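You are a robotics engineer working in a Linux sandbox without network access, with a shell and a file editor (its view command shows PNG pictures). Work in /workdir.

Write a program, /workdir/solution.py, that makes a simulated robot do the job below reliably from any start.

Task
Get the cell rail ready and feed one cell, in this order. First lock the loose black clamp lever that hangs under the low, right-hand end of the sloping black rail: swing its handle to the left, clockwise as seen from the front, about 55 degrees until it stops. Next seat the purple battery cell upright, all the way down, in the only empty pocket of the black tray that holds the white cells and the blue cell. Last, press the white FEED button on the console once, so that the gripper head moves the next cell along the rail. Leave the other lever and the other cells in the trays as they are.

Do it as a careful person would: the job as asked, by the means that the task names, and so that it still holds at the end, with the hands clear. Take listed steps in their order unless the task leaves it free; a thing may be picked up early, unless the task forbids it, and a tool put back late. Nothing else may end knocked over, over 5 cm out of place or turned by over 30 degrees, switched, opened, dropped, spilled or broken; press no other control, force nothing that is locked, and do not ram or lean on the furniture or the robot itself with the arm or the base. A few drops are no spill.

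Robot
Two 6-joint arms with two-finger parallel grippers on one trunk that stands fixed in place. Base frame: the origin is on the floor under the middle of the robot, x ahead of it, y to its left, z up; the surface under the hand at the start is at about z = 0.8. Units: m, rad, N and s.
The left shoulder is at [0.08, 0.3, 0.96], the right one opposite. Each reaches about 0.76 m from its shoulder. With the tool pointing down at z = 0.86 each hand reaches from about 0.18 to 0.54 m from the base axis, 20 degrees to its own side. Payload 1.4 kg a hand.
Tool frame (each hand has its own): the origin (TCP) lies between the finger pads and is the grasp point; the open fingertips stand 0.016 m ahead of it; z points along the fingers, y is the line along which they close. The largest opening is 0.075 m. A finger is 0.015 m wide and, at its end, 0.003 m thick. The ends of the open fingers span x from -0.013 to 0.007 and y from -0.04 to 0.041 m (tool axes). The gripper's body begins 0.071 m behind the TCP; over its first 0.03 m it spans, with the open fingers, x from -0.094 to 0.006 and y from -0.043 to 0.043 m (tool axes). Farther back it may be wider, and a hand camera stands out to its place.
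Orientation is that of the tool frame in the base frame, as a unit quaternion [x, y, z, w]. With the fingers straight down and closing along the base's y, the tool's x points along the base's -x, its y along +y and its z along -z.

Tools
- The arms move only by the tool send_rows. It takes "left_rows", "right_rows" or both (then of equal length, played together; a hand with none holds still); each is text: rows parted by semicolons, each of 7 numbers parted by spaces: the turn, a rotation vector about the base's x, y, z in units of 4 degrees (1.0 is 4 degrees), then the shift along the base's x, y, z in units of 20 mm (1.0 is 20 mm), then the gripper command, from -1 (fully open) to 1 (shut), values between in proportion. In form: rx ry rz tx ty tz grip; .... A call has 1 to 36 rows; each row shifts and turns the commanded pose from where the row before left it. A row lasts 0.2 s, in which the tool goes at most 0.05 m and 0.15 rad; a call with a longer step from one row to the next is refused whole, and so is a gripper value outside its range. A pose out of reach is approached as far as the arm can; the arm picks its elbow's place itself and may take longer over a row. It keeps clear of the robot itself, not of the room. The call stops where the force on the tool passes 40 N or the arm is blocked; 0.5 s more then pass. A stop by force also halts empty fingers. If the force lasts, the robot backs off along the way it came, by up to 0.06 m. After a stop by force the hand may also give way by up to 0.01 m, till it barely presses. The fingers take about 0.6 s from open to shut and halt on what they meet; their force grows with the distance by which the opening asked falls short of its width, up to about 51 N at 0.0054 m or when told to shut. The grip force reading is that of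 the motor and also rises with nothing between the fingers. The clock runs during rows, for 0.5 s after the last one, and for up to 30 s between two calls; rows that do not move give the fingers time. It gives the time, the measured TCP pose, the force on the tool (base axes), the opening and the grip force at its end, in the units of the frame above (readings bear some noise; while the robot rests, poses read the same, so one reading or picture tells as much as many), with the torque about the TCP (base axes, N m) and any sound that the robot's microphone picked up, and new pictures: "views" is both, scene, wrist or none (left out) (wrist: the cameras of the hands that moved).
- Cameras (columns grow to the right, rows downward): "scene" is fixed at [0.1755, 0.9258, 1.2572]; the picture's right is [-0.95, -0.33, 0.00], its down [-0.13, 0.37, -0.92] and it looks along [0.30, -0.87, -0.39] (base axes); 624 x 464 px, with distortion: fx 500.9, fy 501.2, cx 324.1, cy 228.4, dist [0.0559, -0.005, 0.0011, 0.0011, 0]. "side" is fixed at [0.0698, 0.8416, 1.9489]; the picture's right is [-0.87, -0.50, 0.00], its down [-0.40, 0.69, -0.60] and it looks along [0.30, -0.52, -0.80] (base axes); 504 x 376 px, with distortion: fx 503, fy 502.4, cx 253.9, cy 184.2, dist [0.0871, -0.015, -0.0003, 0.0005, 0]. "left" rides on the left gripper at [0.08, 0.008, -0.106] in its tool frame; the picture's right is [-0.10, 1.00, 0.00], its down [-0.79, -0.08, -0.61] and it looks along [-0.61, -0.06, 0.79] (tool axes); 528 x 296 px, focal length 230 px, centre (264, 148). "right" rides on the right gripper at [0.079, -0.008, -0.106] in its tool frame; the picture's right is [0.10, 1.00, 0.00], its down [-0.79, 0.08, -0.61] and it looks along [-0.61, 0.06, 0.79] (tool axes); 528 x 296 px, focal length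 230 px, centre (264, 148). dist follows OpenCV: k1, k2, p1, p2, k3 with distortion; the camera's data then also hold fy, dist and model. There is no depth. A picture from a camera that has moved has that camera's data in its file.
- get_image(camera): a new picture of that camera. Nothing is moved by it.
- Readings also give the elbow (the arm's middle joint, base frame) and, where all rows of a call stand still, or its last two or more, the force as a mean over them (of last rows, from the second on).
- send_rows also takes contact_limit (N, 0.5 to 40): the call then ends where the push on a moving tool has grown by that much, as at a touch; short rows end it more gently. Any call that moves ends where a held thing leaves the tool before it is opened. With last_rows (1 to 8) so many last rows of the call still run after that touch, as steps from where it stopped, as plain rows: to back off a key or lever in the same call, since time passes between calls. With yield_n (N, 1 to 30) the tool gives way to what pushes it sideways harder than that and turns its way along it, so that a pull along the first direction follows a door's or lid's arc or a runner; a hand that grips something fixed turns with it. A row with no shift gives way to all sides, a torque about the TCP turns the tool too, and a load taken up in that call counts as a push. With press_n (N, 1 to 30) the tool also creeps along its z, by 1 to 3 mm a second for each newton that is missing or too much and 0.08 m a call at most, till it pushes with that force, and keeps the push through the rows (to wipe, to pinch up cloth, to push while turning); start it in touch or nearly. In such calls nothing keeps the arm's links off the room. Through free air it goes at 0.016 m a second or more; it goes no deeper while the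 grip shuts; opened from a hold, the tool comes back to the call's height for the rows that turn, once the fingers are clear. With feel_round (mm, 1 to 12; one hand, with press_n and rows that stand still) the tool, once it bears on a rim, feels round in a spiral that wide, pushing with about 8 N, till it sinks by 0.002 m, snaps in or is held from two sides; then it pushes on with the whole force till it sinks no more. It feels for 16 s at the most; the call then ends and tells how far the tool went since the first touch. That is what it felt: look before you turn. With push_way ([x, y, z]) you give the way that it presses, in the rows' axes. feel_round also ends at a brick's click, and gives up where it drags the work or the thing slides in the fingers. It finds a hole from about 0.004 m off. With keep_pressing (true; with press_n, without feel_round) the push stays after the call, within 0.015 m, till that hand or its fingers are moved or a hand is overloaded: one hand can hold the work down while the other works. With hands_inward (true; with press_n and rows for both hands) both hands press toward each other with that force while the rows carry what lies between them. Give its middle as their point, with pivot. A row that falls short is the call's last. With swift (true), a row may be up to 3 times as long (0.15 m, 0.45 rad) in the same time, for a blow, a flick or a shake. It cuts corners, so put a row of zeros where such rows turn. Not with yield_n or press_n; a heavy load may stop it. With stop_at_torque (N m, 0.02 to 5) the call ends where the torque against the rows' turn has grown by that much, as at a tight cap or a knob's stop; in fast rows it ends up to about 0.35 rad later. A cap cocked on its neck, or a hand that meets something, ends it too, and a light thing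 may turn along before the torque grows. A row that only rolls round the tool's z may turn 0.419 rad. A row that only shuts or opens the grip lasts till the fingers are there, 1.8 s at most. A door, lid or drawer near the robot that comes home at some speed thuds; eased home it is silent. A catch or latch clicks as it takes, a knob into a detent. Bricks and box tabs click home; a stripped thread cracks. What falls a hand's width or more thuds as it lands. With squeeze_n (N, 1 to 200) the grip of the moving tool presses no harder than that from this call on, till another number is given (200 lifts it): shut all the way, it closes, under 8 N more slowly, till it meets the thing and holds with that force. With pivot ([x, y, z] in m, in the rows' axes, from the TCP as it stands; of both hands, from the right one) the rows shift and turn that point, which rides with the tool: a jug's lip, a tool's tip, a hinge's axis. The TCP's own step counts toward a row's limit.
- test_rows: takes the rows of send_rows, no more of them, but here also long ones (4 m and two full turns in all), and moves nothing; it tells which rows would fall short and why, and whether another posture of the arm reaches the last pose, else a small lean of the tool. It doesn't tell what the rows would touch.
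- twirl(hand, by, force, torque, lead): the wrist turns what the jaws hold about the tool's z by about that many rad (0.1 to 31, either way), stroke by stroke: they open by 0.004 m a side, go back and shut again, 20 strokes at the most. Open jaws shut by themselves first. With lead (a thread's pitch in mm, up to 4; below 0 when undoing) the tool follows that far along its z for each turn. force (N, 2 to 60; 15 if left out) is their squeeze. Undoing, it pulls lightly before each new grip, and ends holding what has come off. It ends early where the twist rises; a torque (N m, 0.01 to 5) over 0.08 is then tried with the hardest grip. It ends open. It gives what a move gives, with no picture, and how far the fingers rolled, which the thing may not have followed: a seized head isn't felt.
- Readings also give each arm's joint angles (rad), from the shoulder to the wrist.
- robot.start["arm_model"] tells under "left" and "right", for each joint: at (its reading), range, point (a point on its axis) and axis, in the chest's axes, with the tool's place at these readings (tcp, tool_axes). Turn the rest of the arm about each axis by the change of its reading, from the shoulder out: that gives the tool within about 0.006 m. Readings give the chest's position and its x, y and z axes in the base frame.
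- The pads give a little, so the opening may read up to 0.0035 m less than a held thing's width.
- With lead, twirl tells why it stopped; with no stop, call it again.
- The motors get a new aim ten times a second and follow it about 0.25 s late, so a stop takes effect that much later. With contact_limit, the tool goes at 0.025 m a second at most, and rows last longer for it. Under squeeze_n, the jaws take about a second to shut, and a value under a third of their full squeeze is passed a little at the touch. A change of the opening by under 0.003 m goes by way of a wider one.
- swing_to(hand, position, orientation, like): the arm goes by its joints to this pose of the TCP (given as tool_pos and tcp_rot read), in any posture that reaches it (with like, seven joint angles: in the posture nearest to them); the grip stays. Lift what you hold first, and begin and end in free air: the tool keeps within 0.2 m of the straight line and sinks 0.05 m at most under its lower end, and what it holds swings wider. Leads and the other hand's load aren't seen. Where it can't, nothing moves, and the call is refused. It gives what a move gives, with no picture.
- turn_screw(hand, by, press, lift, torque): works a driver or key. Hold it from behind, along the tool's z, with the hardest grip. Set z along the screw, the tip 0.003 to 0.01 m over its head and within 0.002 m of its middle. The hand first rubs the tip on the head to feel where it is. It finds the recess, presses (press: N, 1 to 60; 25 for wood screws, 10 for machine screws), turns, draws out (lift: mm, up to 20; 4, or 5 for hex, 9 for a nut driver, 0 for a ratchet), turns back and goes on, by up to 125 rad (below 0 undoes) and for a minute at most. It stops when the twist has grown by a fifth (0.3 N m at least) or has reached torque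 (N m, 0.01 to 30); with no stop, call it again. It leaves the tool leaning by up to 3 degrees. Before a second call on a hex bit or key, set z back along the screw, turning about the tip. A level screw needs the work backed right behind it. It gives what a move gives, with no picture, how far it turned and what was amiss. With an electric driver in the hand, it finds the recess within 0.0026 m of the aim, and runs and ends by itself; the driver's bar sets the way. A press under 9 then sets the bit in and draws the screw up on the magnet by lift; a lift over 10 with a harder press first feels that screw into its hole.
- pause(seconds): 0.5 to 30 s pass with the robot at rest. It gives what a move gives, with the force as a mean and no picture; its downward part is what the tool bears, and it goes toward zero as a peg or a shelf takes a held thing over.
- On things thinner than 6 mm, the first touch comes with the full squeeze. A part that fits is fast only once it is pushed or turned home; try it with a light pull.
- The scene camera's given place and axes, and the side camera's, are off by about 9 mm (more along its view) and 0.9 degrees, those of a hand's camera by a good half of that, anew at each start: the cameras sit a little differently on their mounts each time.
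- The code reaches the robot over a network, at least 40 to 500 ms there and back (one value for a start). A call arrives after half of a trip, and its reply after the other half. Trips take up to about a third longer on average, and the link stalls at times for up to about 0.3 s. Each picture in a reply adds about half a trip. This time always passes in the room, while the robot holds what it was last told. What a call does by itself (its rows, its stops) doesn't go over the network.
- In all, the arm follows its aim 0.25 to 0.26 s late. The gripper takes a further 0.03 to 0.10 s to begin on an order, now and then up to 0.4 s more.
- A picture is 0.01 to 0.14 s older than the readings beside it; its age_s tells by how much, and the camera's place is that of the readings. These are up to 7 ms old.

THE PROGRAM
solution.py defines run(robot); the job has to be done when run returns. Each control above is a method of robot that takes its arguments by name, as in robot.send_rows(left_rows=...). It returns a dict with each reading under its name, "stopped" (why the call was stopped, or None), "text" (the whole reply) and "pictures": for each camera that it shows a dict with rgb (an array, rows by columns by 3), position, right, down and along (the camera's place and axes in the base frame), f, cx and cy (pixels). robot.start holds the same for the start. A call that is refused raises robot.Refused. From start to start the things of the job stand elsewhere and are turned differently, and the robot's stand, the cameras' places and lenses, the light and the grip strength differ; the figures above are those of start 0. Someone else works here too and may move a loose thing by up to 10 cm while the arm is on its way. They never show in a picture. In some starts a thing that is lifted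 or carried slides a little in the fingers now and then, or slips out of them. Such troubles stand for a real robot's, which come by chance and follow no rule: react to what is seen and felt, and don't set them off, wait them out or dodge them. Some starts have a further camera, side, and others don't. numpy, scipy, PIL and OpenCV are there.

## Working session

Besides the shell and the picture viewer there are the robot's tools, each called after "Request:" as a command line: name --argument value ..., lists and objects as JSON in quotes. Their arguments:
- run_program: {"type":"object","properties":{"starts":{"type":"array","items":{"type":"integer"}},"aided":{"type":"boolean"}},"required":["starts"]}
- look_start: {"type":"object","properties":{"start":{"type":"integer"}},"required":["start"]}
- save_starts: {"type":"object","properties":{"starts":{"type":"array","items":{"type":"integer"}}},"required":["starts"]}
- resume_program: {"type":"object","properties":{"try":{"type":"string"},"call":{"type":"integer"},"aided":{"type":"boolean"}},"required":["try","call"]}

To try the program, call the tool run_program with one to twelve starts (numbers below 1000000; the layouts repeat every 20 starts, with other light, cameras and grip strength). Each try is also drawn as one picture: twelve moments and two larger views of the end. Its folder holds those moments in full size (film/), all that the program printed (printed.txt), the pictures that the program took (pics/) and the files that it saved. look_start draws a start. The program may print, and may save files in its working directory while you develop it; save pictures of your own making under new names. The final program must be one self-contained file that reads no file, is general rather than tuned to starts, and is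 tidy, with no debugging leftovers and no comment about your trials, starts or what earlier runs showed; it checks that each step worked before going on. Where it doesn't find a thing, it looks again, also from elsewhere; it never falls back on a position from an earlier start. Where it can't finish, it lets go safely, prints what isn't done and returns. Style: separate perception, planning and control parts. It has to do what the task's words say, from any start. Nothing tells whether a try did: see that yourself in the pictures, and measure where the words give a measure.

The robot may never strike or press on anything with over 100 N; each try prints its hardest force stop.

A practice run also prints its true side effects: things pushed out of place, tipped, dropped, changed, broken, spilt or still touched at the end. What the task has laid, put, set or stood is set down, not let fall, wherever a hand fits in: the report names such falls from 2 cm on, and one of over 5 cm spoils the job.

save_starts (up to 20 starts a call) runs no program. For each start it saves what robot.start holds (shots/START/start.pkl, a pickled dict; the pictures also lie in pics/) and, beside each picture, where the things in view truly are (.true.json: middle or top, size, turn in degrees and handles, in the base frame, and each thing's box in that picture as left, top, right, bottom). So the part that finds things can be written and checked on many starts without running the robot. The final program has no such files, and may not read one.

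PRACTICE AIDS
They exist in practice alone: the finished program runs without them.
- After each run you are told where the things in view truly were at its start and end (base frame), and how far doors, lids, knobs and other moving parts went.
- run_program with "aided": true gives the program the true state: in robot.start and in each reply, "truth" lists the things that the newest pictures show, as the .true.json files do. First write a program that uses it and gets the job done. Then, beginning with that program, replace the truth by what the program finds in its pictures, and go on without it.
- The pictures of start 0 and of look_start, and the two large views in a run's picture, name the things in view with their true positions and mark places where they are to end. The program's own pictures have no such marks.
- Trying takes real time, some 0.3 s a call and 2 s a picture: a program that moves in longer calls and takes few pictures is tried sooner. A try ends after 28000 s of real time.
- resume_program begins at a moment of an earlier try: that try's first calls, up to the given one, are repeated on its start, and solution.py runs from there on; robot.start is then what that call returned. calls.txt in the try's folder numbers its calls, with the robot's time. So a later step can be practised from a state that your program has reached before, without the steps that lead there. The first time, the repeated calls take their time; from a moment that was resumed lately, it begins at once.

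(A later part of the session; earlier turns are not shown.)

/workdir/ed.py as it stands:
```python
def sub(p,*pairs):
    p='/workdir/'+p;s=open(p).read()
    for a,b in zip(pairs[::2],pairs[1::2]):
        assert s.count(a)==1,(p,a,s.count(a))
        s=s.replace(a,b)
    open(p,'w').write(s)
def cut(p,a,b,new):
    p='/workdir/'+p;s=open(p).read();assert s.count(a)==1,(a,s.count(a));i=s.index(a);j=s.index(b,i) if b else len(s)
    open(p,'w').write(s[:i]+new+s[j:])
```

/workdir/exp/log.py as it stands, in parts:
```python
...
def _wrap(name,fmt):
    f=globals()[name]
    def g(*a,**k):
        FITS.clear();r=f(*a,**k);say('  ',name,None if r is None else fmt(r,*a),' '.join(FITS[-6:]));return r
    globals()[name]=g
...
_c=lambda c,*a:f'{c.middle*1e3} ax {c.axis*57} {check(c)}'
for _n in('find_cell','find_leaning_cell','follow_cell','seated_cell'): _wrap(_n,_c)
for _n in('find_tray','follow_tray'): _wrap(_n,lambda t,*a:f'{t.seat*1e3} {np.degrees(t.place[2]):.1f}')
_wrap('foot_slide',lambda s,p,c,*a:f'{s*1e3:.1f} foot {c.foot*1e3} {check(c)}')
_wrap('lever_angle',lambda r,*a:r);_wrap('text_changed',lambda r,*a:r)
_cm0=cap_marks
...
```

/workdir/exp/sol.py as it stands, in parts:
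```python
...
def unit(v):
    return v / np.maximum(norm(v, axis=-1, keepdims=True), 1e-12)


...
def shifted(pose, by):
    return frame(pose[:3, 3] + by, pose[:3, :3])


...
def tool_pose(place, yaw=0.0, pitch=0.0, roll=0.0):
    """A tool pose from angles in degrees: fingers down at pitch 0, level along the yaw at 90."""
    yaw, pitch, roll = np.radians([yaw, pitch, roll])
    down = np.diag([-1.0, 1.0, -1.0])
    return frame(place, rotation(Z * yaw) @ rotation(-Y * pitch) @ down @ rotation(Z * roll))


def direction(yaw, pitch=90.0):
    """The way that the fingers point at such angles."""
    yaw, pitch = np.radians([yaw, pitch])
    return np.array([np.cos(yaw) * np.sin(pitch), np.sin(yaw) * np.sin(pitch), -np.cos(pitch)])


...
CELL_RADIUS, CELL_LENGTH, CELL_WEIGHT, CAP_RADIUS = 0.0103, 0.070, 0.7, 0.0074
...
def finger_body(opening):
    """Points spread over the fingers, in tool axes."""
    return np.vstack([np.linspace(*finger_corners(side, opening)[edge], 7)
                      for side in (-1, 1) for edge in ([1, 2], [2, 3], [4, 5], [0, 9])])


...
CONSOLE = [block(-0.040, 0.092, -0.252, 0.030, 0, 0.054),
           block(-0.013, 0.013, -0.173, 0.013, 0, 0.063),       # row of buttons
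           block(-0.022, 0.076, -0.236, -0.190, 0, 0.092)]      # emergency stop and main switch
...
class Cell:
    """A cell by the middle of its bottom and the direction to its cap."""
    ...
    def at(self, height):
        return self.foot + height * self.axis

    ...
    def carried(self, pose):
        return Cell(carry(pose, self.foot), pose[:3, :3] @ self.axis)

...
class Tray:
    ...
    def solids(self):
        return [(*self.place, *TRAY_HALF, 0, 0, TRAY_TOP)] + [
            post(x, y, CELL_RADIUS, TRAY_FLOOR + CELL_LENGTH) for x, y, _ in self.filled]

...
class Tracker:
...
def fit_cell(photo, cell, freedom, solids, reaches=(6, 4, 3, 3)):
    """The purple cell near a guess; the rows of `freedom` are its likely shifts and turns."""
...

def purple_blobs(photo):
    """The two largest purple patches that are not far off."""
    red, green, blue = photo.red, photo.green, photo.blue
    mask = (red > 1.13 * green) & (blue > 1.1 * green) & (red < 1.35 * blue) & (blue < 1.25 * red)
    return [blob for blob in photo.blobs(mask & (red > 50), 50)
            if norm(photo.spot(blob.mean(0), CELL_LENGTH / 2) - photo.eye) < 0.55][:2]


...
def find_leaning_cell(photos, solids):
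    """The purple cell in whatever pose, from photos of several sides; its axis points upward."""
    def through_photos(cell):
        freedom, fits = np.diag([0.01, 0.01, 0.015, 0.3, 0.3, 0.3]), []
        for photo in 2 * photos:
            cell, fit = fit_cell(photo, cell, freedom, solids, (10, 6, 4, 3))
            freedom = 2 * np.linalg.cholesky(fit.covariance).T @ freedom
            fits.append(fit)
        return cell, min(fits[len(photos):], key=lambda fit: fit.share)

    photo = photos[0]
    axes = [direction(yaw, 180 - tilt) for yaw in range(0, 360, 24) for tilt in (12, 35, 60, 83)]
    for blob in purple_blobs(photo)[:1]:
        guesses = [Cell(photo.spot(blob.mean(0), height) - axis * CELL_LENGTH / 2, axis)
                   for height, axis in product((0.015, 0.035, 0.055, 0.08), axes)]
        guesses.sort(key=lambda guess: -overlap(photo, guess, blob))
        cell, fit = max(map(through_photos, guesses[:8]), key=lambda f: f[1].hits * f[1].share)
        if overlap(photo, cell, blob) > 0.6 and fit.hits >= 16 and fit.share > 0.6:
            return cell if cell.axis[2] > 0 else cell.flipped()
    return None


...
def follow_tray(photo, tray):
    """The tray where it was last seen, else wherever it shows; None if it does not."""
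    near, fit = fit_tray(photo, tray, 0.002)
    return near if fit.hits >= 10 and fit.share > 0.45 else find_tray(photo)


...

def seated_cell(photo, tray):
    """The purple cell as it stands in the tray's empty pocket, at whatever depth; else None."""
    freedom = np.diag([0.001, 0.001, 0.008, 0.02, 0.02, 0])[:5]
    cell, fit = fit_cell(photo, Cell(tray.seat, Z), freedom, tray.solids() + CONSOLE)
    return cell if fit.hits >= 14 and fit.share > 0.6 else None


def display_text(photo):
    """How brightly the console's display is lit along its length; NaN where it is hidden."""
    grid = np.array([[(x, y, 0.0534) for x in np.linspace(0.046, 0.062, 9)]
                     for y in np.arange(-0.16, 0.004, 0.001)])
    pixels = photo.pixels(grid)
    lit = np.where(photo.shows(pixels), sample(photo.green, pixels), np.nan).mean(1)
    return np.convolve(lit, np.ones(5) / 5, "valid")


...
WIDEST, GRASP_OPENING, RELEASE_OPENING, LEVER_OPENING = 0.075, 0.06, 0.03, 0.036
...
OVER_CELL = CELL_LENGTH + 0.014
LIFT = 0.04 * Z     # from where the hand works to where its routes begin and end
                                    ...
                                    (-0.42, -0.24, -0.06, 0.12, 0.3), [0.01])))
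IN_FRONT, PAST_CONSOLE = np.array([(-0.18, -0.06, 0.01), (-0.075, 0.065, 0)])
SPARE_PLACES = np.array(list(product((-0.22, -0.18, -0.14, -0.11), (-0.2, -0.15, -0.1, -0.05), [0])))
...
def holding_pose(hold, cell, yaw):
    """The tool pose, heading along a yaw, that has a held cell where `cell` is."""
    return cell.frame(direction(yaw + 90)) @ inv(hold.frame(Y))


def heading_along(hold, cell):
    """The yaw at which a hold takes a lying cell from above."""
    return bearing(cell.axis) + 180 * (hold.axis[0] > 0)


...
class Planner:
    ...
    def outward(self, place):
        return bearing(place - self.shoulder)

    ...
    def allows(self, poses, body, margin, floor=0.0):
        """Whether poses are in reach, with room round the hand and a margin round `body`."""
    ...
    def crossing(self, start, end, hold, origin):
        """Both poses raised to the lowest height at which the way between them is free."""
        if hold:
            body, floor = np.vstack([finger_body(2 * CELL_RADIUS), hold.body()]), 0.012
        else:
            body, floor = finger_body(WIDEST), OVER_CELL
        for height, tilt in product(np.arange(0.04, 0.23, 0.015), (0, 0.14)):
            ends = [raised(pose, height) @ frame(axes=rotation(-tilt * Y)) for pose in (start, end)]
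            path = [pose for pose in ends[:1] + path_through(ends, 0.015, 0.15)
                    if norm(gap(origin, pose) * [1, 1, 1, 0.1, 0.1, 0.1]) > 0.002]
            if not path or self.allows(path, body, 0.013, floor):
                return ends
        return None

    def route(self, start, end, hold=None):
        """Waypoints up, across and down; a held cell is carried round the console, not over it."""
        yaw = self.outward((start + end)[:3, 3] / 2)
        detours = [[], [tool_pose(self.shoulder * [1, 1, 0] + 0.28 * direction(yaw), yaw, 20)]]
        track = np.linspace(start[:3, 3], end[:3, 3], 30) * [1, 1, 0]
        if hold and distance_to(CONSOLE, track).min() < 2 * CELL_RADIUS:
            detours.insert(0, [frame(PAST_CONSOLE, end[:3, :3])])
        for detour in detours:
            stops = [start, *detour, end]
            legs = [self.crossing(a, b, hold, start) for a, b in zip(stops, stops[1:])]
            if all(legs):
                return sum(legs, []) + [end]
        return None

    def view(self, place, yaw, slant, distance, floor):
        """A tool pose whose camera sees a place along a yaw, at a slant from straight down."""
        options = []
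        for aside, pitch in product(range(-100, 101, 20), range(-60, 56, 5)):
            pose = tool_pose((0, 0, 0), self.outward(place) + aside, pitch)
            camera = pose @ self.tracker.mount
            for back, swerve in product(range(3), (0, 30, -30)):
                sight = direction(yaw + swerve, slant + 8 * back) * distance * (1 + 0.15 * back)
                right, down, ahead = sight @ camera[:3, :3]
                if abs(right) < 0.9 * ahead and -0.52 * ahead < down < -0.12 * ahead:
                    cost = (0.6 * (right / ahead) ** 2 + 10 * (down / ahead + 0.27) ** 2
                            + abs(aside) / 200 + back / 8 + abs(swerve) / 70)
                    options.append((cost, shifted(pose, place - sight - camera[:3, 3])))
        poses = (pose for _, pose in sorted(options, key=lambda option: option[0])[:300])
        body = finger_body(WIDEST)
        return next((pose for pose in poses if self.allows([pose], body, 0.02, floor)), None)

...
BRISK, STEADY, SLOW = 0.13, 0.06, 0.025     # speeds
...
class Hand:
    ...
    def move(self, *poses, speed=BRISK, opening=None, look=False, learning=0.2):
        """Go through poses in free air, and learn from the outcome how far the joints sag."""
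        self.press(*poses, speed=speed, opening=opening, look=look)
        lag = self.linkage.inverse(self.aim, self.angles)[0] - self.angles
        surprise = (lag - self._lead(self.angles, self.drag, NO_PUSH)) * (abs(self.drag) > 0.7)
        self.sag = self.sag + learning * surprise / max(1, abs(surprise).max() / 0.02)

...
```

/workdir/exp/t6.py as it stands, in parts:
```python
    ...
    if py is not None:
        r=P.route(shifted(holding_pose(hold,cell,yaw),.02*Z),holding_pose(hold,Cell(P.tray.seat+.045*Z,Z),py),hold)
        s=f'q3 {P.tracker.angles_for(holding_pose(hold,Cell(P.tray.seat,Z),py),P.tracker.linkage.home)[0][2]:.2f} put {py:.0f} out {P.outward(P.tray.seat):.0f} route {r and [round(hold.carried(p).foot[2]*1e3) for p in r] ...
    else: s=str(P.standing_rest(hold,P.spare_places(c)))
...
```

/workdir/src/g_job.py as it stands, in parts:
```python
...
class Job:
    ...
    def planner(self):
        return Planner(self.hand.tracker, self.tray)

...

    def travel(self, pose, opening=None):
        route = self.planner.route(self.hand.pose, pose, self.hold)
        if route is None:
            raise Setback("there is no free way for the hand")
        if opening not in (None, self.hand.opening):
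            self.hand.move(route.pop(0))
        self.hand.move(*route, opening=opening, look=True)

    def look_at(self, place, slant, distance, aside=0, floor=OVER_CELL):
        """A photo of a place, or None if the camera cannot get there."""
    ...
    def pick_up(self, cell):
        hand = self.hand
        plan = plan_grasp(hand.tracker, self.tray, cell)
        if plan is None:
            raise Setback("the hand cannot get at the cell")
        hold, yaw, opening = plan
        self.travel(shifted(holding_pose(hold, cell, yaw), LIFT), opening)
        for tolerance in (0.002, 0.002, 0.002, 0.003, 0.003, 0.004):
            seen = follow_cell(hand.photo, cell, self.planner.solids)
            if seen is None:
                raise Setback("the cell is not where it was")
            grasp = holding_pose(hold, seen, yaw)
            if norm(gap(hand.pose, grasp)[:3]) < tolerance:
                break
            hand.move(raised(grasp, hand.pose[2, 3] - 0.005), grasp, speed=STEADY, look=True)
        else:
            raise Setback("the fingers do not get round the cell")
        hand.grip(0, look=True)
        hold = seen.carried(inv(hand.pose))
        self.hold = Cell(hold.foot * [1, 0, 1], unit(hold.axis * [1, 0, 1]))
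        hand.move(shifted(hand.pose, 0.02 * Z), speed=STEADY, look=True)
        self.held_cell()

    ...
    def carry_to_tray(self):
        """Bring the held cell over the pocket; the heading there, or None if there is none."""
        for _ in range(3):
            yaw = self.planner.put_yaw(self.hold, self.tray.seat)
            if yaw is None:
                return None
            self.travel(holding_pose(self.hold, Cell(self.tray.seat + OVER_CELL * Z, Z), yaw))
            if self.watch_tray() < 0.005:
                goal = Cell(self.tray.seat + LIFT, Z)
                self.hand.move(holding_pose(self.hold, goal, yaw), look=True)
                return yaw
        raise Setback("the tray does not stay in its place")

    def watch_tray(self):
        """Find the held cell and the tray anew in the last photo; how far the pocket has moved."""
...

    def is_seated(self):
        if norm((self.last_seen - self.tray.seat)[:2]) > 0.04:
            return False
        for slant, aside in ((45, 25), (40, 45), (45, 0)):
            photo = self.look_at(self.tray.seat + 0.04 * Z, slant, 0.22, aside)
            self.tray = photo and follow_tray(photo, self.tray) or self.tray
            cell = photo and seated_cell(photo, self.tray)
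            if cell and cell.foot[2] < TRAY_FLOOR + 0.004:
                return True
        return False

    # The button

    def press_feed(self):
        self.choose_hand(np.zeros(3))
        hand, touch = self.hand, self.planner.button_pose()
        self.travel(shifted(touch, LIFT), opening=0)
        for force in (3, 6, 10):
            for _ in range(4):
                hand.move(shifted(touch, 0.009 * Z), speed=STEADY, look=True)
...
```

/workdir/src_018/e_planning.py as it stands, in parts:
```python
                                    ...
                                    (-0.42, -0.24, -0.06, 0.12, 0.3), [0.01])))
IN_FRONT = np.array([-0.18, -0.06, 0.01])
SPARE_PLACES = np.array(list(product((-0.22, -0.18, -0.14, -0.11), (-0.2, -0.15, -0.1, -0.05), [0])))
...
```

Request:
run_program --starts '[1,5,10,4,7,9]' --aided true

```text
start 1: the program ran to its end; ended at 192 s after 65 calls; force stops 0; side effects: none; picture: runs/020_start1/film.png
truly, at the start (base frame, m): right black clamp lever middle [0.801, -0.283, 0.982], turned to 55.0 degrees (shut 0.0, open 55.0); purple returned cell middle [0.287, -0.221, 0.835], turned 16.0 degrees; black infeed tray pocket eight top [0.473, 0.003, 0.803], turned -90.0 degrees; white feed button middle [0.517, -0.079, 0.857], slid to -0.0 (shut 0.0, open 0.003); red emergency stop middle [0.517, -0.292, 0.877], slid to 0.0 (shut 0.0, open 0.006); red tester probe middle [0.522, 0.33, 0.856], slid to 0.0 (shut 0.0, open 0.013); black reset button middle [0.517, -0.239, 0.857], slid to -0.0 (shut 0.0, open 0.003); green finished tray middle [0.471, 0.21, 0.813], turned -90.0 degrees; labelled cell middle [0.528, 0.229, 0.838], turned -27.0 degrees; green cycle button middle [0.517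, -0.199, 0.857], slid to -0.0 (shut 0.0, open 0.003); red main switch middle [0.571, -0.292, 0.862], turned to 90.0 degrees (shut 0.0, open 90.0); labelled cell middle [0.528, 0.191, 0.838], turned -136.0 degrees; yellow label button middle [0.517, -0.159, 0.857], slid to -0.0 (shut 0.0, open 0.003); tester contact pin middle [0.522, 0.438, 0.854], slid to -0.0 (shut 0.0, open 0.004); new cell middle [0.435, 0.117, 0.838], turned -110.0 degrees; new cell middle [0.473, 0.117, 0.838], turned 129.0 degrees
truly, at the end (base frame, m): right black clamp lever middle [0.801, -0.283, 0.982], turned to 55.0 degrees (shut 0.0, open 55.0); purple returned cell middle [0.476, -0.033, 0.811], turned -82.0 degrees; black infeed tray pocket eight top [0.473, 0.003, 0.803], turned -90.0 degrees; white feed button middle [0.517, -0.079, 0.857], slid to -0.0 (shut 0.0, open 0.003); red tester probe middle [0.522, 0.33, 0.856], slid to 0.0 (shut 0.0, open 0.013); green finished tray middle [0.471, 0.21, 0.813], turned -90.0 degrees; labelled cell middle [0.49, 0.191, 0.838], turned -161.0 degrees; labelled cell middle [0.528, 0.229, 0.838], turned -27.0 degrees; labelled cell middle [0.528, 0.191, 0.838], turned -136.0 degrees; tester contact pin middle [0.522, 0.438, 0.854], slid to -0.0 (shut 0.0, open 0.004); new cell middle [0.435, 0.117, 0.838], turned -110.0 degrees; new cell middle [0.473, 0.117, 0.838], turned 129.0 degrees; green test button middle [0.603, 0.322, 0.845], slid to -0.0 (shut 0.0, open 0.003); red emergency stop middle [0.517, -0.292, 0.877], slid to 0.0 (shut 0.0, open 0.006); new cell middle [0.435, 0.079, 0.838], turned 94.0 degrees; new cell middle [0.473, 0.079, 0.838], turned 46.0 degrees
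truly, parts that move: right black clamp lever turns from 0 (shut) to 55 (open) degrees: 55 at the start, 55 to 55 on the way, 55 at the end; white feed button slides from 0 (shut) to 3 (open) mm: -0 at the start, -0 to -0 on the way, -0 at the end; red emergency stop slides from 0 (shut) to 6 (open) mm: 0 at the start, 0 to 0 on the way, 0 at the end; red tester probe slides from 0 (shut) to 13 (open) mm: 0 at the start, 0 to 0 on the way, 0 at the end; black reset button slides from 0 (shut) to 3 (open) mm: -0 at the start, -0 to -0 on the way, -0 at the end; green cycle button slides from 0 (shut) to 3 (open) mm: -0 at the start, -0 to -0 on the way, -0 at the end; red main switch turns from 0 (shut) to 90 (open) degrees: 90 at the start, 90 to 90 on the way, 90 at the end; yellow label button slides from 0 (shut) to 3 (open) mm: -0 at the start, -0 to -0 on the way, -0 at the end
Done: lock the clamp lever.
drop at 0.76 0
Setback: a move ended early: test drop.
Setback: the cell is not in the fingers.
Setback: the hand cannot get at the cell.
Setback: the hand cannot get at the cell.
Setback: the hand cannot get at the cell.
Setback: the hand cannot get at the cell.
Setback: the hand cannot get at the cell.
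Setback: the hand cannot get at the cell.
Setback: the hand cannot get at the cell.
Not done: seat the purple cell, press FEED (the purple cell could not be seated).

start 5: the program ran to its end; ended at 121 s after 44 calls; force stops 0; side effects: none; picture: runs/020_start5/film.png
truly, at the start (base frame, m): right black clamp lever middle [0.801, -0.383, 0.982], turned to 55.0 degrees (shut 0.0, open 55.0); purple returned cell middle [0.373, -0.306, 0.835], turned 26.0 degrees; black infeed tray pocket eight top [0.62, -0.097, 0.803], turned -90.0 degrees; white feed button middle [0.517, -0.179, 0.857], slid to -0.0 (shut 0.0, open 0.003); green cycle button middle [0.517, -0.299, 0.857], slid to -0.0 (shut 0.0, open 0.003); yellow label button middle [0.517, -0.259, 0.857], slid to -0.0 (shut 0.0, open 0.003); black reset button middle [0.517, -0.339, 0.857], slid to -0.0 (shut 0.0, open 0.003); tester contact pin middle [0.522, 0.338, 0.854], slid to -0.0 (shut 0.0, open 0.004); blue push button middle [0.517, -0.219, 0.857], slid to -0.0 (shut 0.0, open 0.003); red tester probe middle [0.522, 0.23, 0.856], slid to 0.0 (shut 0.0, open 0.013); red emergency stop middle [0.517, -0.392, 0.877], slid to 0.0 (shut 0.0, open 0.006); red main switch middle [0.571, -0.392, 0.862], turned to 90.0 degrees (shut 0.0, open 90.0); orange charge button middle [0.52, 0.452, 0.845], slid to -0.0 (shut 0.0, open 0.003); green test button middle [0.603, 0.222, 0.845], slid to -0.0 (shut 0.0, open 0.003); red charger probe middle [0.518, 0.521, 0.856], slid to 0.0 (shut 0.0, open 0.013); black charge dial middle [0.597, 0.472, 0.849], turned to 0.0 degrees (shut 0.0, open 90.0)
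truly, at the end (base frame, m): right black clamp lever middle [0.801, -0.383, 0.982], turned to 55.0 degrees (shut 0.0, open 55.0); purple returned cell middle [0.62, -0.097, 0.838], turned 52.0 degrees; black infeed tray pocket eight top [0.618, -0.097, 0.803], turned -91.0 degrees; white feed button middle [0.517, -0.179, 0.857], slid to -0.0 (shut 0.0, open 0.003); tester contact pin middle [0.522, 0.338, 0.854], slid to -0.0 (shut 0.0, open 0.004); red tester probe middle [0.522, 0.23, 0.856], slid to 0.0 (shut 0.0, open 0.013); orange charge button middle [0.52, 0.452, 0.845], slid to -0.0 (shut 0.0, open 0.003); green cycle button middle [0.517, -0.299, 0.857], slid to -0.0 (shut 0.0, open 0.003); green test button middle [0.603, 0.222, 0.845], slid to -0.0 (shut 0.0, open 0.003); yellow label button middle [0.517, -0.259, 0.857], slid to -0.0 (shut 0.0, open 0.003); black reset button middle [0.517, -0.339, 0.857], slid to -0.0 (shut 0.0, open 0.003); red emergency stop middle [0.517, -0.392, 0.877], slid to 0.0 (shut 0.0, open 0.006); blue push button middle [0.517, -0.219, 0.857], slid to -0.0 (shut 0.0, open 0.003); red charger probe middle [0.518, 0.521, 0.856], slid to 0.0 (shut 0.0, open 0.013); black charge dial middle [0.597, 0.472, 0.849], turned to 0.0 degrees (shut 0.0, open 90.0); red main switch middle [0.571, -0.392, 0.862], turned to 90.0 degrees (shut 0.0, open 90.0)
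truly, parts that move: right black clamp lever turns from 0 (shut) to 55 (open) degrees: 55 at the start, 55 to 55 on the way, 55 at the end; white feed button slides from 0 (shut) to 3 (open) mm: -0 at the start, -0 to -0 on the way, -0 at the end; green cycle button slides from 0 (shut) to 3 (open) mm: -0 at the start, -0 to -0 on the way, -0 at the end; yellow label button slides from 0 (shut) to 3 (open) mm: -0 at the start, -0 to -0 on the way, -0 at the end; black reset button slides from 0 (shut) to 3 (open) mm: -0 at the start, -0 to -0 on the way, -0 at the end; tester contact pin slides from 0 (shut) to 4 (open) mm: -0 at the start, -0 to -0 on the way, -0 at the end; blue push button slides from 0 (shut) to 3 (open) mm: -0 at the start, -0 to -0 on the way, -0 at the end; red tester probe slides from 0 (shut) to 13 (open) mm: 0 at the start, 0 to 0 on the way, 0 at the end
Done: lock the clamp lever.
drop at 0.91 1
Setback: a move ended early: test drop.
Done: seat the purple cell.
Done: press FEED.

start 10: the program ran to its end; ended at 39 s after 15 calls; force stops 0; side effects: none; picture: runs/020_start10/film.png
truly, at the start (base frame, m): right black clamp lever middle [0.801, 0.217, 0.982], turned to 55.0 degrees (shut 0.0, open 55.0); purple returned cell middle [0.274, 0.31, 0.835], turned -148.0 degrees; black infeed tray pocket eight top [0.441, 0.503, 0.803], turned -90.0 degrees; white feed button middle [0.517, 0.421, 0.857], slid to -0.0 (shut 0.0, open 0.003); green cycle button middle [0.517, 0.301, 0.857], slid to -0.0 (shut 0.0, open 0.003); black reset button middle [0.517, 0.261, 0.857], slid to -0.0 (shut 0.0, open 0.003); yellow label button middle [0.517, 0.341, 0.857], slid to -0.0 (shut 0.0, open 0.003); blue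 push button middle [0.517, 0.381, 0.857], slid to -0.0 (shut 0.0, open 0.003); red emergency stop middle [0.517, 0.208, 0.877], slid to 0.0 (shut 0.0, open 0.006); red air valve middle [0.544, -0.312, 0.935], turned to 90.0 degrees (shut 0.0, open 90.0); black pressure knob middle [0.544, -0.357, 0.942], turned to 250.0 degrees (shut 0.0, open 300.0); red main switch middle [0.571, 0.208, 0.862], turned to 90.0 degrees (shut 0.0, open 90.0); new cell middle [0.403, 0.503, 0.838], turned -61.0 degrees; sponge middle [0.525, -0.15, 0.816]; new cell middle [0.403, 0.541, 0.838], turned -99.0 degrees; blue returned cell middle [0.441, 0.541, 0.838], turned -70.0 degrees
truly, at the end (base frame, m): right black clamp lever middle [0.801, 0.217, 0.982], turned to 55.0 degrees (shut 0.0, open 55.0); purple returned cell middle [0.452, 0.51, 0.852], turned -160.0 degrees; black infeed tray pocket eight top [0.441, 0.503, 0.803], turned -90.0 degrees; white feed button middle [0.517, 0.421, 0.857], slid to -0.0 (shut 0.0, open 0.003); red air valve middle [0.544, -0.312, 0.935], turned to 90.0 degrees (shut 0.0, open 90.0); black pressure knob middle [0.544, -0.357, 0.942], turned to 250.0 degrees (shut 0.0, open 300.0); green cycle button middle [0.517, 0.301, 0.857], slid to -0.0 (shut 0.0, open 0.003); black reset button middle [0.517, 0.261, 0.857], slid to -0.0 (shut 0.0, open 0.003); yellow label button middle [0.517, 0.341, 0.857], slid to -0.0 (shut 0.0, open 0.003); red emergency stop middle [0.517, 0.208, 0.877], slid to 0.0 (shut 0.0, open 0.006); blue push button middle [0.517, 0.381, 0.857], slid to -0.0 (shut 0.0, open 0.003); new cell middle [0.403, 0.503, 0.838], turned -61.0 degrees; red main switch middle [0.571, 0.208, 0.862], turned to 90.0 degrees (shut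 0.0, open 90.0); new cell middle [0.403, 0.541, 0.838], turned -99.0 degrees; sponge middle [0.525, -0.15, 0.816]; blue returned cell middle [0.441, 0.541, 0.838], turned -70.0 degrees
truly, parts that move: right black clamp lever turns from 0 (shut) to 55 (open) degrees: 55 at the start, 55 to 55 on the way, 55 at the end; white feed button slides from 0 (shut) to 3 (open) mm: -0 at the start, -0 to -0 on the way, -0 at the end; green cycle button slides from 0 (shut) to 3 (open) mm: -0 at the start, -0 to -0 on the way, -0 at the end; black reset button slides from 0 (shut) to 3 (open) mm: -0 at the start, -0 to -0 on the way, -0 at the end; yellow label button slides from 0 (shut) to 3 (open) mm: -0 at the start, -0 to -0 on the way, -0 at the end; blue push button slides from 0 (shut) to 3 (open) mm: -0 at the start, -0 to -0 on the way, -0 at the end; red emergency stop slides from 0 (shut) to 6 (open) mm: 0 at the start, 0 to 0 on the way, 0 at the end; red air valve turns from 0 (shut) to 90 (open) degrees: 90 at the start, 90 to 90 on the way, 90 at the end
Done: lock the clamp lever.
drop at 0.83 0
Setback: a move ended early: test drop.
Setback: the cell is not in the fingers.
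Done: seat the purple cell.
Done: press FEED.

start 4: the program ran to its end; ended at 278 s after 63 calls; force stops 0; side effects: dead cell on the floor; picture: runs/020_start4/film.png
truly, at the start (base frame, m): right black clamp lever middle [0.801, -0.283, 0.982], turned to 55.0 degrees (shut 0.0, open 55.0); purple returned cell middle [0.27, -0.057, 0.835], turned 29.0 degrees; black infeed tray pocket eight top [0.484, 0.003, 0.803], turned -90.0 degrees; white feed button middle [0.517, -0.079, 0.857], slid to -0.0 (shut 0.0, open 0.003); red emergency stop middle [0.517, -0.292, 0.877], slid to 0.0 (shut 0.0, open 0.006); red tester probe middle [0.522, 0.33, 0.856], slid to 0.0 (shut 0.0, open 0.013); black reset button middle [0.517, -0.239, 0.857], slid to -0.0 (shut 0.0, open 0.003); green finished tray middle [0.482, 0.21, 0.813], turned -90.0 degrees; labelled cell middle [0.501, 0.191, 0.838], turned -161.0 degrees; green cycle button middle [0.517, -0.199, 0.857], slid to -0.0 (shut 0.0, open 0.003); labelled cell middle [0.539, 0.229, 0.838], turned -27.0 degrees; red main switch middle [0.571, -0.292, 0.862], turned to 90.0 degrees (shut 0.0, open 90.0); labelled cell middle [0.539, 0.191, 0.838], turned -136.0 degrees; yellow label button middle [0.517, -0.159, 0.857], slid to -0.0 (shut 0.0, open 0.003); new cell middle [0.446, 0.117, 0.838], turned -110.0 degrees; new cell middle [0.484, 0.117, 0.838], turned 129.0 degrees
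truly, at the end (base frame, m): right black clamp lever middle [0.801, -0.283, 0.982], turned to 55.0 degrees (shut 0.0, open 55.0); purple returned cell middle [0.204, -0.579, 0.011], turned -72.0 degrees; black infeed tray pocket eight top [0.484, 0.003, 0.803], turned -90.0 degrees; white feed button middle [0.517, -0.079, 0.857], slid to -0.0 (shut 0.0, open 0.003); red tester probe middle [0.522, 0.33, 0.856], slid to 0.0 (shut 0.0, open 0.013); green finished tray middle [0.482, 0.21, 0.813], turned -90.0 degrees; labelled cell middle [0.501, 0.191, 0.838], turned -161.0 degrees; labelled cell middle [0.539, 0.229, 0.838], turned -27.0 degrees; labelled cell middle [0.539, 0.191, 0.838], turned -136.0 degrees; new cell middle [0.446, 0.117, 0.838], turned -110.0 degrees; new cell middle [0.484, 0.117, 0.838], turned 129.0 degrees; green test button middle [0.603, 0.322, 0.845], slid to -0.0 (shut 0.0, open 0.003); red emergency stop middle [0.517, -0.292, 0.877], slid to 0.0 (shut 0.0, open 0.006); black reset button middle [0.517, -0.239, 0.857], slid to -0.0 (shut 0.0, open 0.003); new cell middle [0.446, 0.079, 0.838], turned 94.0 degrees; new cell middle [0.484, 0.079, 0.838], turned 46.0 degrees
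truly, parts that move: right black clamp lever turns from 0 (shut) to 55 (open) degrees: 55 at the start, 55 to 55 on the way, 55 at the end; white feed button slides from 0 (shut) to 3 (open) mm: -0 at the start, -0 to -0 on the way, -0 at the end; red emergency stop slides from 0 (shut) to 6 (open) mm: 0 at the start, 0 to 0 on the way, 0 at the end; red tester probe slides from 0 (shut) to 13 (open) mm: 0 at the start, 0 to 0 on the way, 0 at the end; black reset button slides from 0 (shut) to 3 (open) mm: -0 at the start, -0 to -0 on the way, -0 at the end; green cycle button slides from 0 (shut) to 3 (open) mm: -0 at the start, -0 to -0 on the way, -0 at the end; red main switch turns from 0 (shut) to 90 (open) degrees: 90 at the start, 90 to 90 on the way, 90 at the end; yellow label button slides from 0 (shut) to 3 (open) mm: -0 at the start, -0 to -0 on the way, -0 at the end
Done: lock the clamp lever.
drop at 0.3 0
Setback: a move ended early: test drop.
Setback: the cell is not in the fingers.
Not done: seat the purple cell, press FEED (the purple cell was not found).

start 7: the program ran to its end; ended at 45 s after 15 calls; force stops 0; side effects: none; picture: runs/020_start7/film.png
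truly, at the start (base frame, m): right black clamp lever middle [0.801, -0.383, 0.982], turned to 55.0 degrees (shut 0.0, open 55.0); purple returned cell middle [0.349, -0.24, 0.835], turned 43.0 degrees; black infeed tray pocket eight top [0.595, -0.097, 0.803], turned -90.0 degrees; white feed button middle [0.517, -0.179, 0.857], slid to -0.0 (shut 0.0, open 0.003); green cycle button middle [0.517, -0.299, 0.857], slid to -0.0 (shut 0.0, open 0.003); yellow label button middle [0.517, -0.259, 0.857], slid to -0.0 (shut 0.0, open 0.003); black reset button middle [0.517, -0.339, 0.857], slid to -0.0 (shut 0.0, open 0.003); tester contact pin middle [0.522, 0.338, 0.854], slid to -0.0 (shut 0.0, open 0.004); blue push button middle [0.517, -0.219, 0.857], slid to -0.0 (shut 0.0, open 0.003); red tester probe middle [0.522, 0.23, 0.856], slid to 0.0 (shut 0.0, open 0.013); red emergency stop middle [0.517, -0.392, 0.877], slid to 0.0 (shut 0.0, open 0.006); red main switch middle [0.571, -0.392, 0.862], turned to 90.0 degrees (shut 0.0, open 90.0); orange charge button middle [0.52, 0.452, 0.845], slid to -0.0 (shut 0.0, open 0.003); green test button middle [0.603, 0.222, 0.845], slid to -0.0 (shut 0.0, open 0.003); red charger probe middle [0.518, 0.521, 0.856], slid to 0.0 (shut 0.0, open 0.013); new cell middle [0.557, -0.097, 0.838], turned -61.0 degrees
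truly, at the end (base frame, m): right black clamp lever middle [0.801, -0.383, 0.982], turned to 55.0 degrees (shut 0.0, open 55.0); purple returned cell middle [0.595, -0.097, 0.838], turned 44.0 degrees; black infeed tray pocket eight top [0.595, -0.097, 0.803], turned -90.0 degrees; white feed button middle [0.517, -0.179, 0.857], slid to -0.0 (shut 0.0, open 0.003); tester contact pin middle [0.522, 0.338, 0.854], slid to -0.0 (shut 0.0, open 0.004); red tester probe middle [0.522, 0.23, 0.856], slid to 0.0 (shut 0.0, open 0.013); orange charge button middle [0.52, 0.452, 0.845], slid to -0.0 (shut 0.0, open 0.003); green cycle button middle [0.517, -0.299, 0.857], slid to -0.0 (shut 0.0, open 0.003); green test button middle [0.603, 0.222, 0.845], slid to -0.0 (shut 0.0, open 0.003); yellow label button middle [0.517, -0.259, 0.857], slid to -0.0 (shut 0.0, open 0.003); black reset button middle [0.517, -0.339, 0.857], slid to -0.0 (shut 0.0, open 0.003); red emergency stop middle [0.517, -0.392, 0.877], slid to 0.0 (shut 0.0, open 0.006); blue push button middle [0.517, -0.219, 0.857], slid to -0.0 (shut 0.0, open 0.003); red charger probe middle [0.518, 0.521, 0.856], slid to 0.0 (shut 0.0, open 0.013); green finished tray middle [0.593, 0.11, 0.813], turned -90.0 degrees; red main switch middle [0.571, -0.392, 0.862], turned to 90.0 degrees (shut 0.0, open 90.0)
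truly, parts that move: right black clamp lever turns from 0 (shut) to 55 (open) degrees: 55 at the start, 55 to 55 on the way, 55 at the end; white feed button slides from 0 (shut) to 3 (open) mm: -0 at the start, -0 to -0 on the way, -0 at the end; green cycle button slides from 0 (shut) to 3 (open) mm: -0 at the start, -0 to -0 on the way, -0 at the end; yellow label button slides from 0 (shut) to 3 (open) mm: -0 at the start, -0 to -0 on the way, -0 at the end; black reset button slides from 0 (shut) to 3 (open) mm: -0 at the start, -0 to -0 on the way, -0 at the end; tester contact pin slides from 0 (shut) to 4 (open) mm: -0 at the start, -0 to -0 on the way, -0 at the end; blue push button slides from 0 (shut) to 3 (open) mm: -0 at the start, -0 to -0 on the way, -0 at the end; red tester probe slides from 0 (shut) to 13 (open) mm: 0 at the start, 0 to 0 on the way, 0 at the end
Done: lock the clamp lever.
drop at 0.82 0
Setback: a move ended early: test drop.
Setback: the cell is not in the fingers.
Done: seat the purple cell.
Done: press FEED.

start 9: the program ran to its end; ended at 147 s after 56 calls; force stops 0; side effects: none; picture: runs/020_start9/film.png
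truly, at the start (base frame, m): right black clamp lever middle [0.801, -0.433, 0.982], turned to 55.0 degrees (shut 0.0, open 55.0); purple returned cell middle [0.291, -0.367, 0.835], turned 63.0 degrees; black infeed tray pocket eight top [0.428, -0.147, 0.803], turned -90.0 degrees; white feed button middle [0.517, -0.229, 0.857], slid to -0.0 (shut 0.0, open 0.003); yellow label button middle [0.517, -0.309, 0.857], slid to -0.0 (shut 0.0, open 0.003); blue push button middle [0.517, -0.269, 0.857], slid to -0.0 (shut 0.0, open 0.003); tester contact pin middle [0.522, 0.288, 0.854], slid to -0.0 (shut 0.0, open 0.004); green cycle button middle [0.517, -0.349, 0.857], slid to -0.0 (shut 0.0, open 0.003); black reset button middle [0.517, -0.389, 0.857], slid to -0.0 (shut 0.0, open 0.003); new cell middle [0.39, -0.147, 0.838], turned -61.0 degrees; orange charge button middle [0.52, 0.402, 0.845], slid to -0.0 (shut 0.0, open 0.003); red tester probe middle [0.522, 0.18, 0.856], slid to 0.0 (shut 0.0, open 0.013); red emergency stop middle [0.517, -0.442, 0.877], slid to 0.0 (shut 0.0, open 0.006); new cell middle [0.39, -0.109, 0.838], turned -99.0 degrees; blue returned cell middle [0.428, -0.109, 0.838], turned -70.0 degrees; red charger probe middle [0.518, 0.471, 0.856], slid to 0.0 (shut 0.0, open 0.013)
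truly, at the end (base frame, m): right black clamp lever middle [0.801, -0.433, 0.982], turned to 55.0 degrees (shut 0.0, open 55.0); purple returned cell middle [0.428, -0.147, 0.838], turned 113.0 degrees; black infeed tray pocket eight top [0.428, -0.147, 0.803], turned -90.0 degrees; white feed button middle [0.517, -0.229, 0.857], slid to -0.0 (shut 0.0, open 0.003); tester contact pin middle [0.522, 0.288, 0.854], slid to -0.0 (shut 0.0, open 0.004); orange charge button middle [0.52, 0.402, 0.845], slid to -0.0 (shut 0.0, open 0.003); red tester probe middle [0.522, 0.18, 0.856], slid to 0.0 (shut 0.0, open 0.013); red charger probe middle [0.518, 0.471, 0.856], slid to 0.0 (shut 0.0, open 0.013); new cell middle [0.39, -0.147, 0.838], turned -61.0 degrees; black charge dial middle [0.597, 0.422, 0.849], turned to 0.0 degrees (shut 0.0, open 90.0); yellow label button middle [0.517, -0.309, 0.857], slid to -0.0 (shut 0.0, open 0.003); labelled cell middle [0.483, 0.079, 0.838], turned -27.0 degrees; blue push button middle [0.517, -0.269, 0.857], slid to -0.0 (shut 0.0, open 0.003); green test button middle [0.603, 0.172, 0.845], slid to -0.0 (shut 0.0, open 0.003); green cycle button middle [0.517, -0.349, 0.857], slid to -0.0 (shut 0.0, open 0.003); new cell middle [0.39, -0.109, 0.838], turned -99.0 degrees
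truly, parts that move: right black clamp lever turns from 0 (shut) to 55 (open) degrees: 55 at the start, 55 to 55 on the way, 55 at the end; white feed button slides from 0 (shut) to 3 (open) mm: -0 at the start, -0 to -0 on the way, -0 at the end; yellow label button slides from 0 (shut) to 3 (open) mm: -0 at the start, -0 to -0 on the way, -0 at the end; blue push button slides from 0 (shut) to 3 (open) mm: -0 at the start, -0 to -0 on the way, -0 at the end; tester contact pin slides from 0 (shut) to 4 (open) mm: -0 at the start, -0 to -0 on the way, -0 at the end; green cycle button slides from 0 (shut) to 3 (open) mm: -0 at the start, -0 to -0 on the way, -0 at the end; black reset button slides from 0 (shut) to 3 (open) mm: -0 at the start, -0 to -0 on the way, -0 at the end; orange charge button slides from 0 (shut) to 3 (open) mm: -0 at the start, -0 to -0 on the way, -0 at the end
Done: lock the clamp lever.
drop at 0.14 1
Setback: a move ended early: test drop.
Setback: the cell is not in the fingers.
Done: seat the purple cell.
Done: press FEED.
```

```bash
cd /workdir; ./o.sh 020_start10 14 14 150; ./o.sh 020_start9 12 30 120 | grep -v "marks\|follow_tray\|foot_slide"; python3 - <<'P'
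from ed import *
sub('src/d_things.py','''    def through_photos(cell):
        freedom, fits = np.diag([0.01, 0.01, 0.015, 0.3, 0.3, 0.3]), []
        for photo in 2 * photos:
            cell, fit = fit_cell(photo, cell, freedom, solids, (10, 6, 4, 3))
            freedom = 2 * np.linalg.cholesky(fit.covariance).T @ freedom
            fits.append(fit)
        return cell, min(fits[len(photos):], key=lambda fit: fit.share)

''','',
'''        cell, fit = max(map(through_photos, guesses[:8]), key=lambda f: f[1].hits * f[1].share)
''','''        fits = [fit_cell_freely(photos, guess, solids) for guess in guesses[:8]]
        cell, fit = max(fits, key=lambda f: f[1].hits * f[1].share)
''',
'''def purple_blobs(photo):
''','''def fit_cell_freely(photos, cell, solids):
    """The purple cell near a guess, from photos of several sides, and its poorest fit in them."""
    freedom, fits = np.diag([0.01, 0.01, 0.015, 0.3, 0.3, 0.3]), []
    for photo in 2 * photos:
        cell, fit = fit_cell(photo, cell, freedom, solids, (10, 6, 4, 3))
        freedom = 2 * np.linalg.cholesky(fit.covariance).T @ freedom
        fits.append(fit)
    return cell, min(fits[len(photos):], key=lambda fit: fit.share)


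def purple_blobs(photo):
''')
cut('src/d_things.py','def seated_cell(','def display_text(','''def sits_in_pocket(photos, tray):
    """Whether photos of several sides show the purple cell upright on the pocket's floor."""
    seated = Cell(tray.seat, Z)
    cell, fit = fit_cell_freely(photos, seated, tray.solids() + CONSOLE)
    miss = cell.at(CELL_LENGTH) - seated.at(CELL_LENGTH)
    return fit.hits >= 12 and fit.share > 0.6 and norm(miss[:2]) < 0.008 and abs(miss[2]) < 0.004


''')
cut('src/g_job.py','    def is_seated(self):','    # The button','''    def is_seated(self):
        if norm((self.last_seen - self.tray.seat)[:2]) > 0.04:
            return False
        photos = []
        for slant, aside in ((45, 10), (40, 50), (25, 30), (45, 70)):
            photo = self.look_at(self.tray.seat + 0.04 * Z, slant, 0.22, aside)
            if photo:
                self.tray = follow_tray(photo, self.tray) or self.tray
                photos.append(photo)
                if len(photos) > 1 and sits_in_pocket(photos[-2:], self.tray):
                    return True
        return False

''')
cut('src/e_planning.py','    def route(self, start, end, hold=None):','    def view(self','''    def route(self, start, end, hold=None, via=()):
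        """Waypoints up, across and down, if possible by way of some poses."""
        yaw = self.outward((start + end)[:3, 3] / 2)
        drawn_in = tool_pose(self.shoulder * [1, 1, 0] + 0.28 * direction(yaw), yaw, 20)
        for stops in ([start, *via, end], [start, end], [start, drawn_in, end]):
            legs = [self.crossing(a, b, hold, start) for a, b in zip(stops, stops[1:])]
            if all(legs):
                return sum(legs, []) + [end]
        return None

    def way_to_pocket(self, hold, yaw):
        """Poses that bring a held cell low past the console to the pocket's side, or over it."""
        seat, sides = self.tray.seat, np.degrees(self.tray.place[2]) + np.arange(0, 360, 90)
        for beside in sorted((seat + 0.031 * direction(side) for side in sides), key=sum):
            pose = holding_pose(hold, Cell(beside + LIFT, Z), yaw)
            if self.allows([pose], held_body(hold), 0.007):
                front = np.array([min(beside[0] - 0.09, -0.075), beside[1], 0])
                return [holding_pose(hold, Cell(front, Z), yaw), pose]
        return [holding_pose(hold, Cell(seat + OVER_CELL * Z, Z), yaw)]

''')
sub('src/e_planning.py','''            body, floor = np.vstack([finger_body(2 * CELL_RADIUS), hold.body()]), 0.012
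        else:
            body, floor = finger_body(WIDEST), OVER_CELL
''','''            body, margin, floor = held_body(hold), 0.009, 0.011
        else:
            body, margin, floor = finger_body(WIDEST), 0.013, OVER_CELL
''','self.allows(path, body, 0.013, floor)','self.allows(path, body, margin, floor)',
'''def heading_along(''','''def held_body(hold):
    return np.vstack([finger_body(2 * CELL_RADIUS), hold.body()])


def heading_along(''',
'IN_FRONT, PAST_CONSOLE = np.array([(-0.18, -0.06, 0.01), (-0.075, 0.065, 0)])','IN_FRONT = np.array([-0.18, -0.06, 0.01])')
sub('src/g_job.py','''    def travel(self, pose, opening=None):
        route = self.planner.route(self.hand.pose, pose, self.hold)
''','''    def travel(self, pose, opening=None, via=()):
        route = self.planner.route(self.hand.pose, pose, self.hold, via)
''','''            self.travel(holding_pose(self.hold, Cell(self.tray.seat + OVER_CELL * Z, Z), yaw))
            if self.watch_tray() < 0.005:
                goal = Cell(self.tray.seat + LIFT, Z)
                self.hand.move(holding_pose(self.hold, goal, yaw), look=True)
                return yaw
''','''            *via, end = self.planner.way_to_pocket(self.hold, yaw)
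            self.travel(end, via=via)
            if self.watch_tray() < 0.005:
                return yaw
''','"""Bring the held cell over the pocket;','"""Bring the held cell to the pocket;',
'hand.move(shifted(hand.pose, 0.02 * Z), speed=STEADY, look=True)','hand.move(shifted(hand.pose, 0.015 * Z), speed=STEADY, look=True)')
sub('exp/t6.py',"r=P.route(shifted(holding_pose(hold,cell,yaw),.02*Z),holding_pose(hold,Cell(P.tray.seat+.045*Z,Z),py),hold)","*v,e=P.way_to_pocket(hold,py);r=P.route(shifted(holding_pose(hold,cell,yaw),.015*Z),e,hold,v)","[round(hold.carried(p).foot[2]*1e3) for p in r]","[(hold.carried(p).foot*1e3).astype(int).tolist() for p in r[1:]]")
sub('exp/log.py',",'seated_cell'):","):","_wrap('lever_angle'","_wrap('fit_cell_freely',lambda r,*a:_c(r[0])) if 0 else 0;_wrap('sits_in_pocket',lambda r,ph,t:f'{r} {_c(fit_cell_freely(ph,Cell(t.seat,Z),t.solids()+CONSOLE)[0])} apart {np.degrees(np.arccos(unit(ph[0].eye-t.seat-.07*Z)@unit(ph[1].eye-t.seat-.07*Z))):.0f}');_wrap('lever_angle'")
P
./build.sh exp/sol.py; cd exp; python3 t6.py | sed 's/, /,/g'
```

```text
14 move<travel<look_at 35.4 at [-69. 10.7 126.6] err [0.9 2.8 -0.3] [-0.2 -0. -0. ] w 60.3 
 follow_tray [-75.5 82.7 3. ] -0.1 75/121
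 seated_cell [-74.2 81.5 37.2] ax [2.8 -2.5 56.9] true-err [-9.2 -7.5 -14.8] tilt 26 vs 3.7 20/32
PRINT Done: seat the purple cell.
PRINT Done: press FEED.
12 look<held_cell<empty_hand<seat_cell 31.5 at [-88.4 83.6 118.4] err [1.2 2.3 25. ] [0.2 -0.4 0. ] w 0.0 
PRINT Setback: the cell is not in the fingers.
13 move<travel<look_at 33.2 at [-89.4 81.3 112.7] err [-0.9 -2.4 -5.7] [0. 0.6 0.3] w 0.0 
14 move<travel<look_at 35.4 at [-97.3 16.5 126.8] err [-2.3 -0.5 -4.4] [-0.3 0.3 0.2] w 60.5 
 seated_cell None 6/30
15 move<travel<look_at 37.8 at [-57.7 -5.9 121.4] err [-0.9 -1.6 -4.7] [-0. 0.4 -0.2] w 60.5 
 seated_cell None 7/32
16 move<travel<look_at 40.7 at [-135.3 69.4 128.6] err [-1. -3.1 -2.6] [0.1 0.2 0.5] w 60.5 
 seated_cell None 2/25
17 move<travel<look_at 43.5 at [-99.6 67.3 199.7] err [-3. 0.5 -0.7] [0.3 0.2 0.1] w 60.5 
18 move<travel<look_at 48.7 at [-220.8 59.4 268.2] err [-1.9 -3.8 -1.7] [0. 0.3 0.1] w 60.5 
19 move<travel<look_at 52.2 at [-88.4 71.1 134.5] err [0.4 -1.4 -1.2] [-0.1 0.3 0.1] w 60.5 
 find_cell None 10/36 12/22
20 move<travel<look_at 55.1 at [-45.1 36.7 134.8] err [-0.1 0.7 -0.9] [-0.2 0.3 -0.2] w 60.5 
 find_cell None 12/30 8/11
21 move<travel<look_at 59.1 at [-75.8 97.3 131.5] err [-0.2 -1.3 -4.2] [0.5 -0. -0.3] w 60.5 
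 find_cell None 9/35 10/26
 find_leaning_cell [-89.8 68.8 51.5] ax [-1.9 -26.1 50.6] true-err [0.2 0.8 -0.5] tilt 27 vs 27.3 12/48 11/44 31/48 7/48
22 move<travel<look_at 65.2 at [-56.8 14.1 178.7] err [-0.7 0.6 1.3] [-0.4 -0.3 0.2] w 60.5 
 follow_cell [-90. 68.4 51.9] ax [-1.3 -26.1 50.6] true-err [-0. 0.4 -0.1] tilt 27 vs 27.3 37/38
 plan_grasp (20.0, array([16., -0., 50.]), 20, 0.06) 
23 move<travel<pick_up 68.8 at [-89.8 59.7 106. ] err [2.3 -0.5 -0.4] [-0.3 0.3 0.4] w 60.5 
 follow_cell [-90.9 67.5 52.7] ax [-0.9 -26.2 50.6] true-err [-0.9 -0.5 0.7] tilt 27 vs 27.3 36/38
24 move<pick_up<seat_cell 71.1 at [-91.2 59.6 67.3] err [1.7 0.6 -0.4] [-0.2 0.1 0.2] w 60.5 
 follow_cell [-91.8 66.7 53.1] ax [-0.9 -26.2 50.6] true-err [-1.8 -1.3 1.1] tilt 27 vs 27.3 35/38
25 move<pick_up<seat_cell 73.0 at [-91.9 59.2 67.1] err [1.9 1. -1. ] [-0. 0.2 0.2] w 60.5 
 follow_cell [-91.8 66.5 53.9] ax [-0.7 -26.2 50.6] true-err [-1.8 -1.5 1.9] tilt 27 vs 27.3 33/38
26 move<pick_up<seat_cell 74.8 at [-93.3 57.7 66.7] err [0.4 -0.2 -2.3] [0.2 0.3 0. ] w 60.5 
 follow_cell [-92. 66.8 53.5] ax [-0.6 -26.2 50.6] true-err [-2. -1.2 1.5] tilt 27 vs 27.3 37/38
27 grip<pick_up<seat_cell 76.7 at [-94.4 57.7 66.4] err [-0.7 -0.2 -2.6] [0.2 0.6 0.1] w 20.5 
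28 move<pick_up<seat_cell 78.6 at [-92.7 57.9 85.9] err [1.7 0.2 -0.5] [0.2 -0. -0. ] w 20.5 
29 move<travel<set_down 81.7 at [-112.8 -48.5 74. ] err [0.1 1.6 -1.6] [0.3 -0.3 -0.2] w 20.1 
30 move<set_down<empty_hand 83.6 at [-112.6 -49.9 59.1] err [0.2 0.3 0.5] [0. -0.3 -0.1] w 20.1 
0 lean 20 depth 17 yaw 4 q3 1.69 put 33 out 29 route [[-175,51,17],[-175,51,32],[-85,51,43],[-85,51,43]] 0.1s
1 lean 20 depth 17 yaw 19 q3 1.10 put 36 out 36 route [[-134,51,17],[-134,51,32],[-44,51,43],[-44,51,43]] 0.1s
2 lean 40 depth 17 yaw 15 q3 0.97 put 30 out 30 route [[-75,51,18],[-75,51,33],[74,51,43],[74,51,43]] 0.6s
3 lean 20 depth 17 yaw 40 q3 1.32 put 25 out 25 route [[-108,51,17],[-108,51,32],[-18,51,43],[-18,51,43]] 0.1s
4 lean 20 depth 17 yaw 49 q3 1.01 put 36 out 36 route [[-123,51,17],[-123,51,32],[-33,51,43],[-33,51,43]] 0.1s
5 lean 35 depth 17 yaw -1 q3 0.92 put 24 out 20 route [[-75,51,18],[-75,51,33],[102,51,43],[102,51,43]] 0.3s
6 lean 20 depth 17 yaw 34 q3 1.78 put 30 out 30 route [[-194,51,17],[-194,51,32],[-104,51,43],[-104,51,43]] 0.1s
7 lean 30 depth 17 yaw 12 q3 0.94 put 25 out 21 route [[-75,51,18],[-75,51,32],[77,51,43],[77,51,43]] 0.3s
8 lean 20 depth 17 yaw 16 q3 1.24 put 24 out 24 route [[-95,51,17],[-95,51,32],[-5,51,43],[-5,51,43]] 0.1s
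9 lean 20 depth 17 yaw -16 q3 1.83 put 23 out 23 route [[-179,51,17],[-179,51,32],[-89,51,43],[-89,51,43]] 0.1s
10 lean 20 depth 17 yaw 43 q3 1.65 put 28 out 28 route [[-166,51,17],[-166,51,32],[-76,51,43],[-76,51,43]] 0.1s
11 lean 20 depth 17 yaw 43 q3 0.96 put 35 out 35 route [[-117,51,17],[-117,51,32],[-27,51,43],[-27,51,43]] 0.1s
12 lean 60 depth 12 yaw 25 q3 2.43 put 62 out 30 route [[-196,51,13],[-196,51,44],[-106,51,44],[-106,51,43]] 0.1s
13 lean 48 depth 12 yaw 33 q3 0.80 put 4 out 28 route [[-75,51,13],[-75,51,28],[111,51,42],[111,51,42]] 2.8s
14 lean 40 depth 17 yaw 26 q3 0.97 put 30 out 30 route [[-75,51,18],[-75,51,33],[75,51,43],[75,51,43]] 0.6s
15 lean 40 depth 17 yaw -0 q3 0.96 put 11 out 19 route [[-75,51,18],[-75,51,48],[121,51,48],[121,51,43]] 0.3s
16 lean 35 depth 17 yaw 26 q3 0.93 put 28 out 20 route [[-75,51,18],[-75,51,33],[100,51,43],[100,51,43]] 0.3s
17 lean 20 depth 17 yaw 59 q3 1.20 put 37 out 37 route [[-150,51,17],[-150,51,32],[-60,51,43],[-60,51,43]] 0.1s
18 lean 30 depth 17 yaw -3 q3 0.86 put 33 out 21 route [[-75,51,18],[-75,51,32],[82,51,43],[82,51,43]] 0.3s
19 lean 20 depth 17 yaw 33 q3 1.02 put 36 out 36 route [[-124,51,17],[-124,51,32],[-34,51,43],[-34,51,43]] 0.1s
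```

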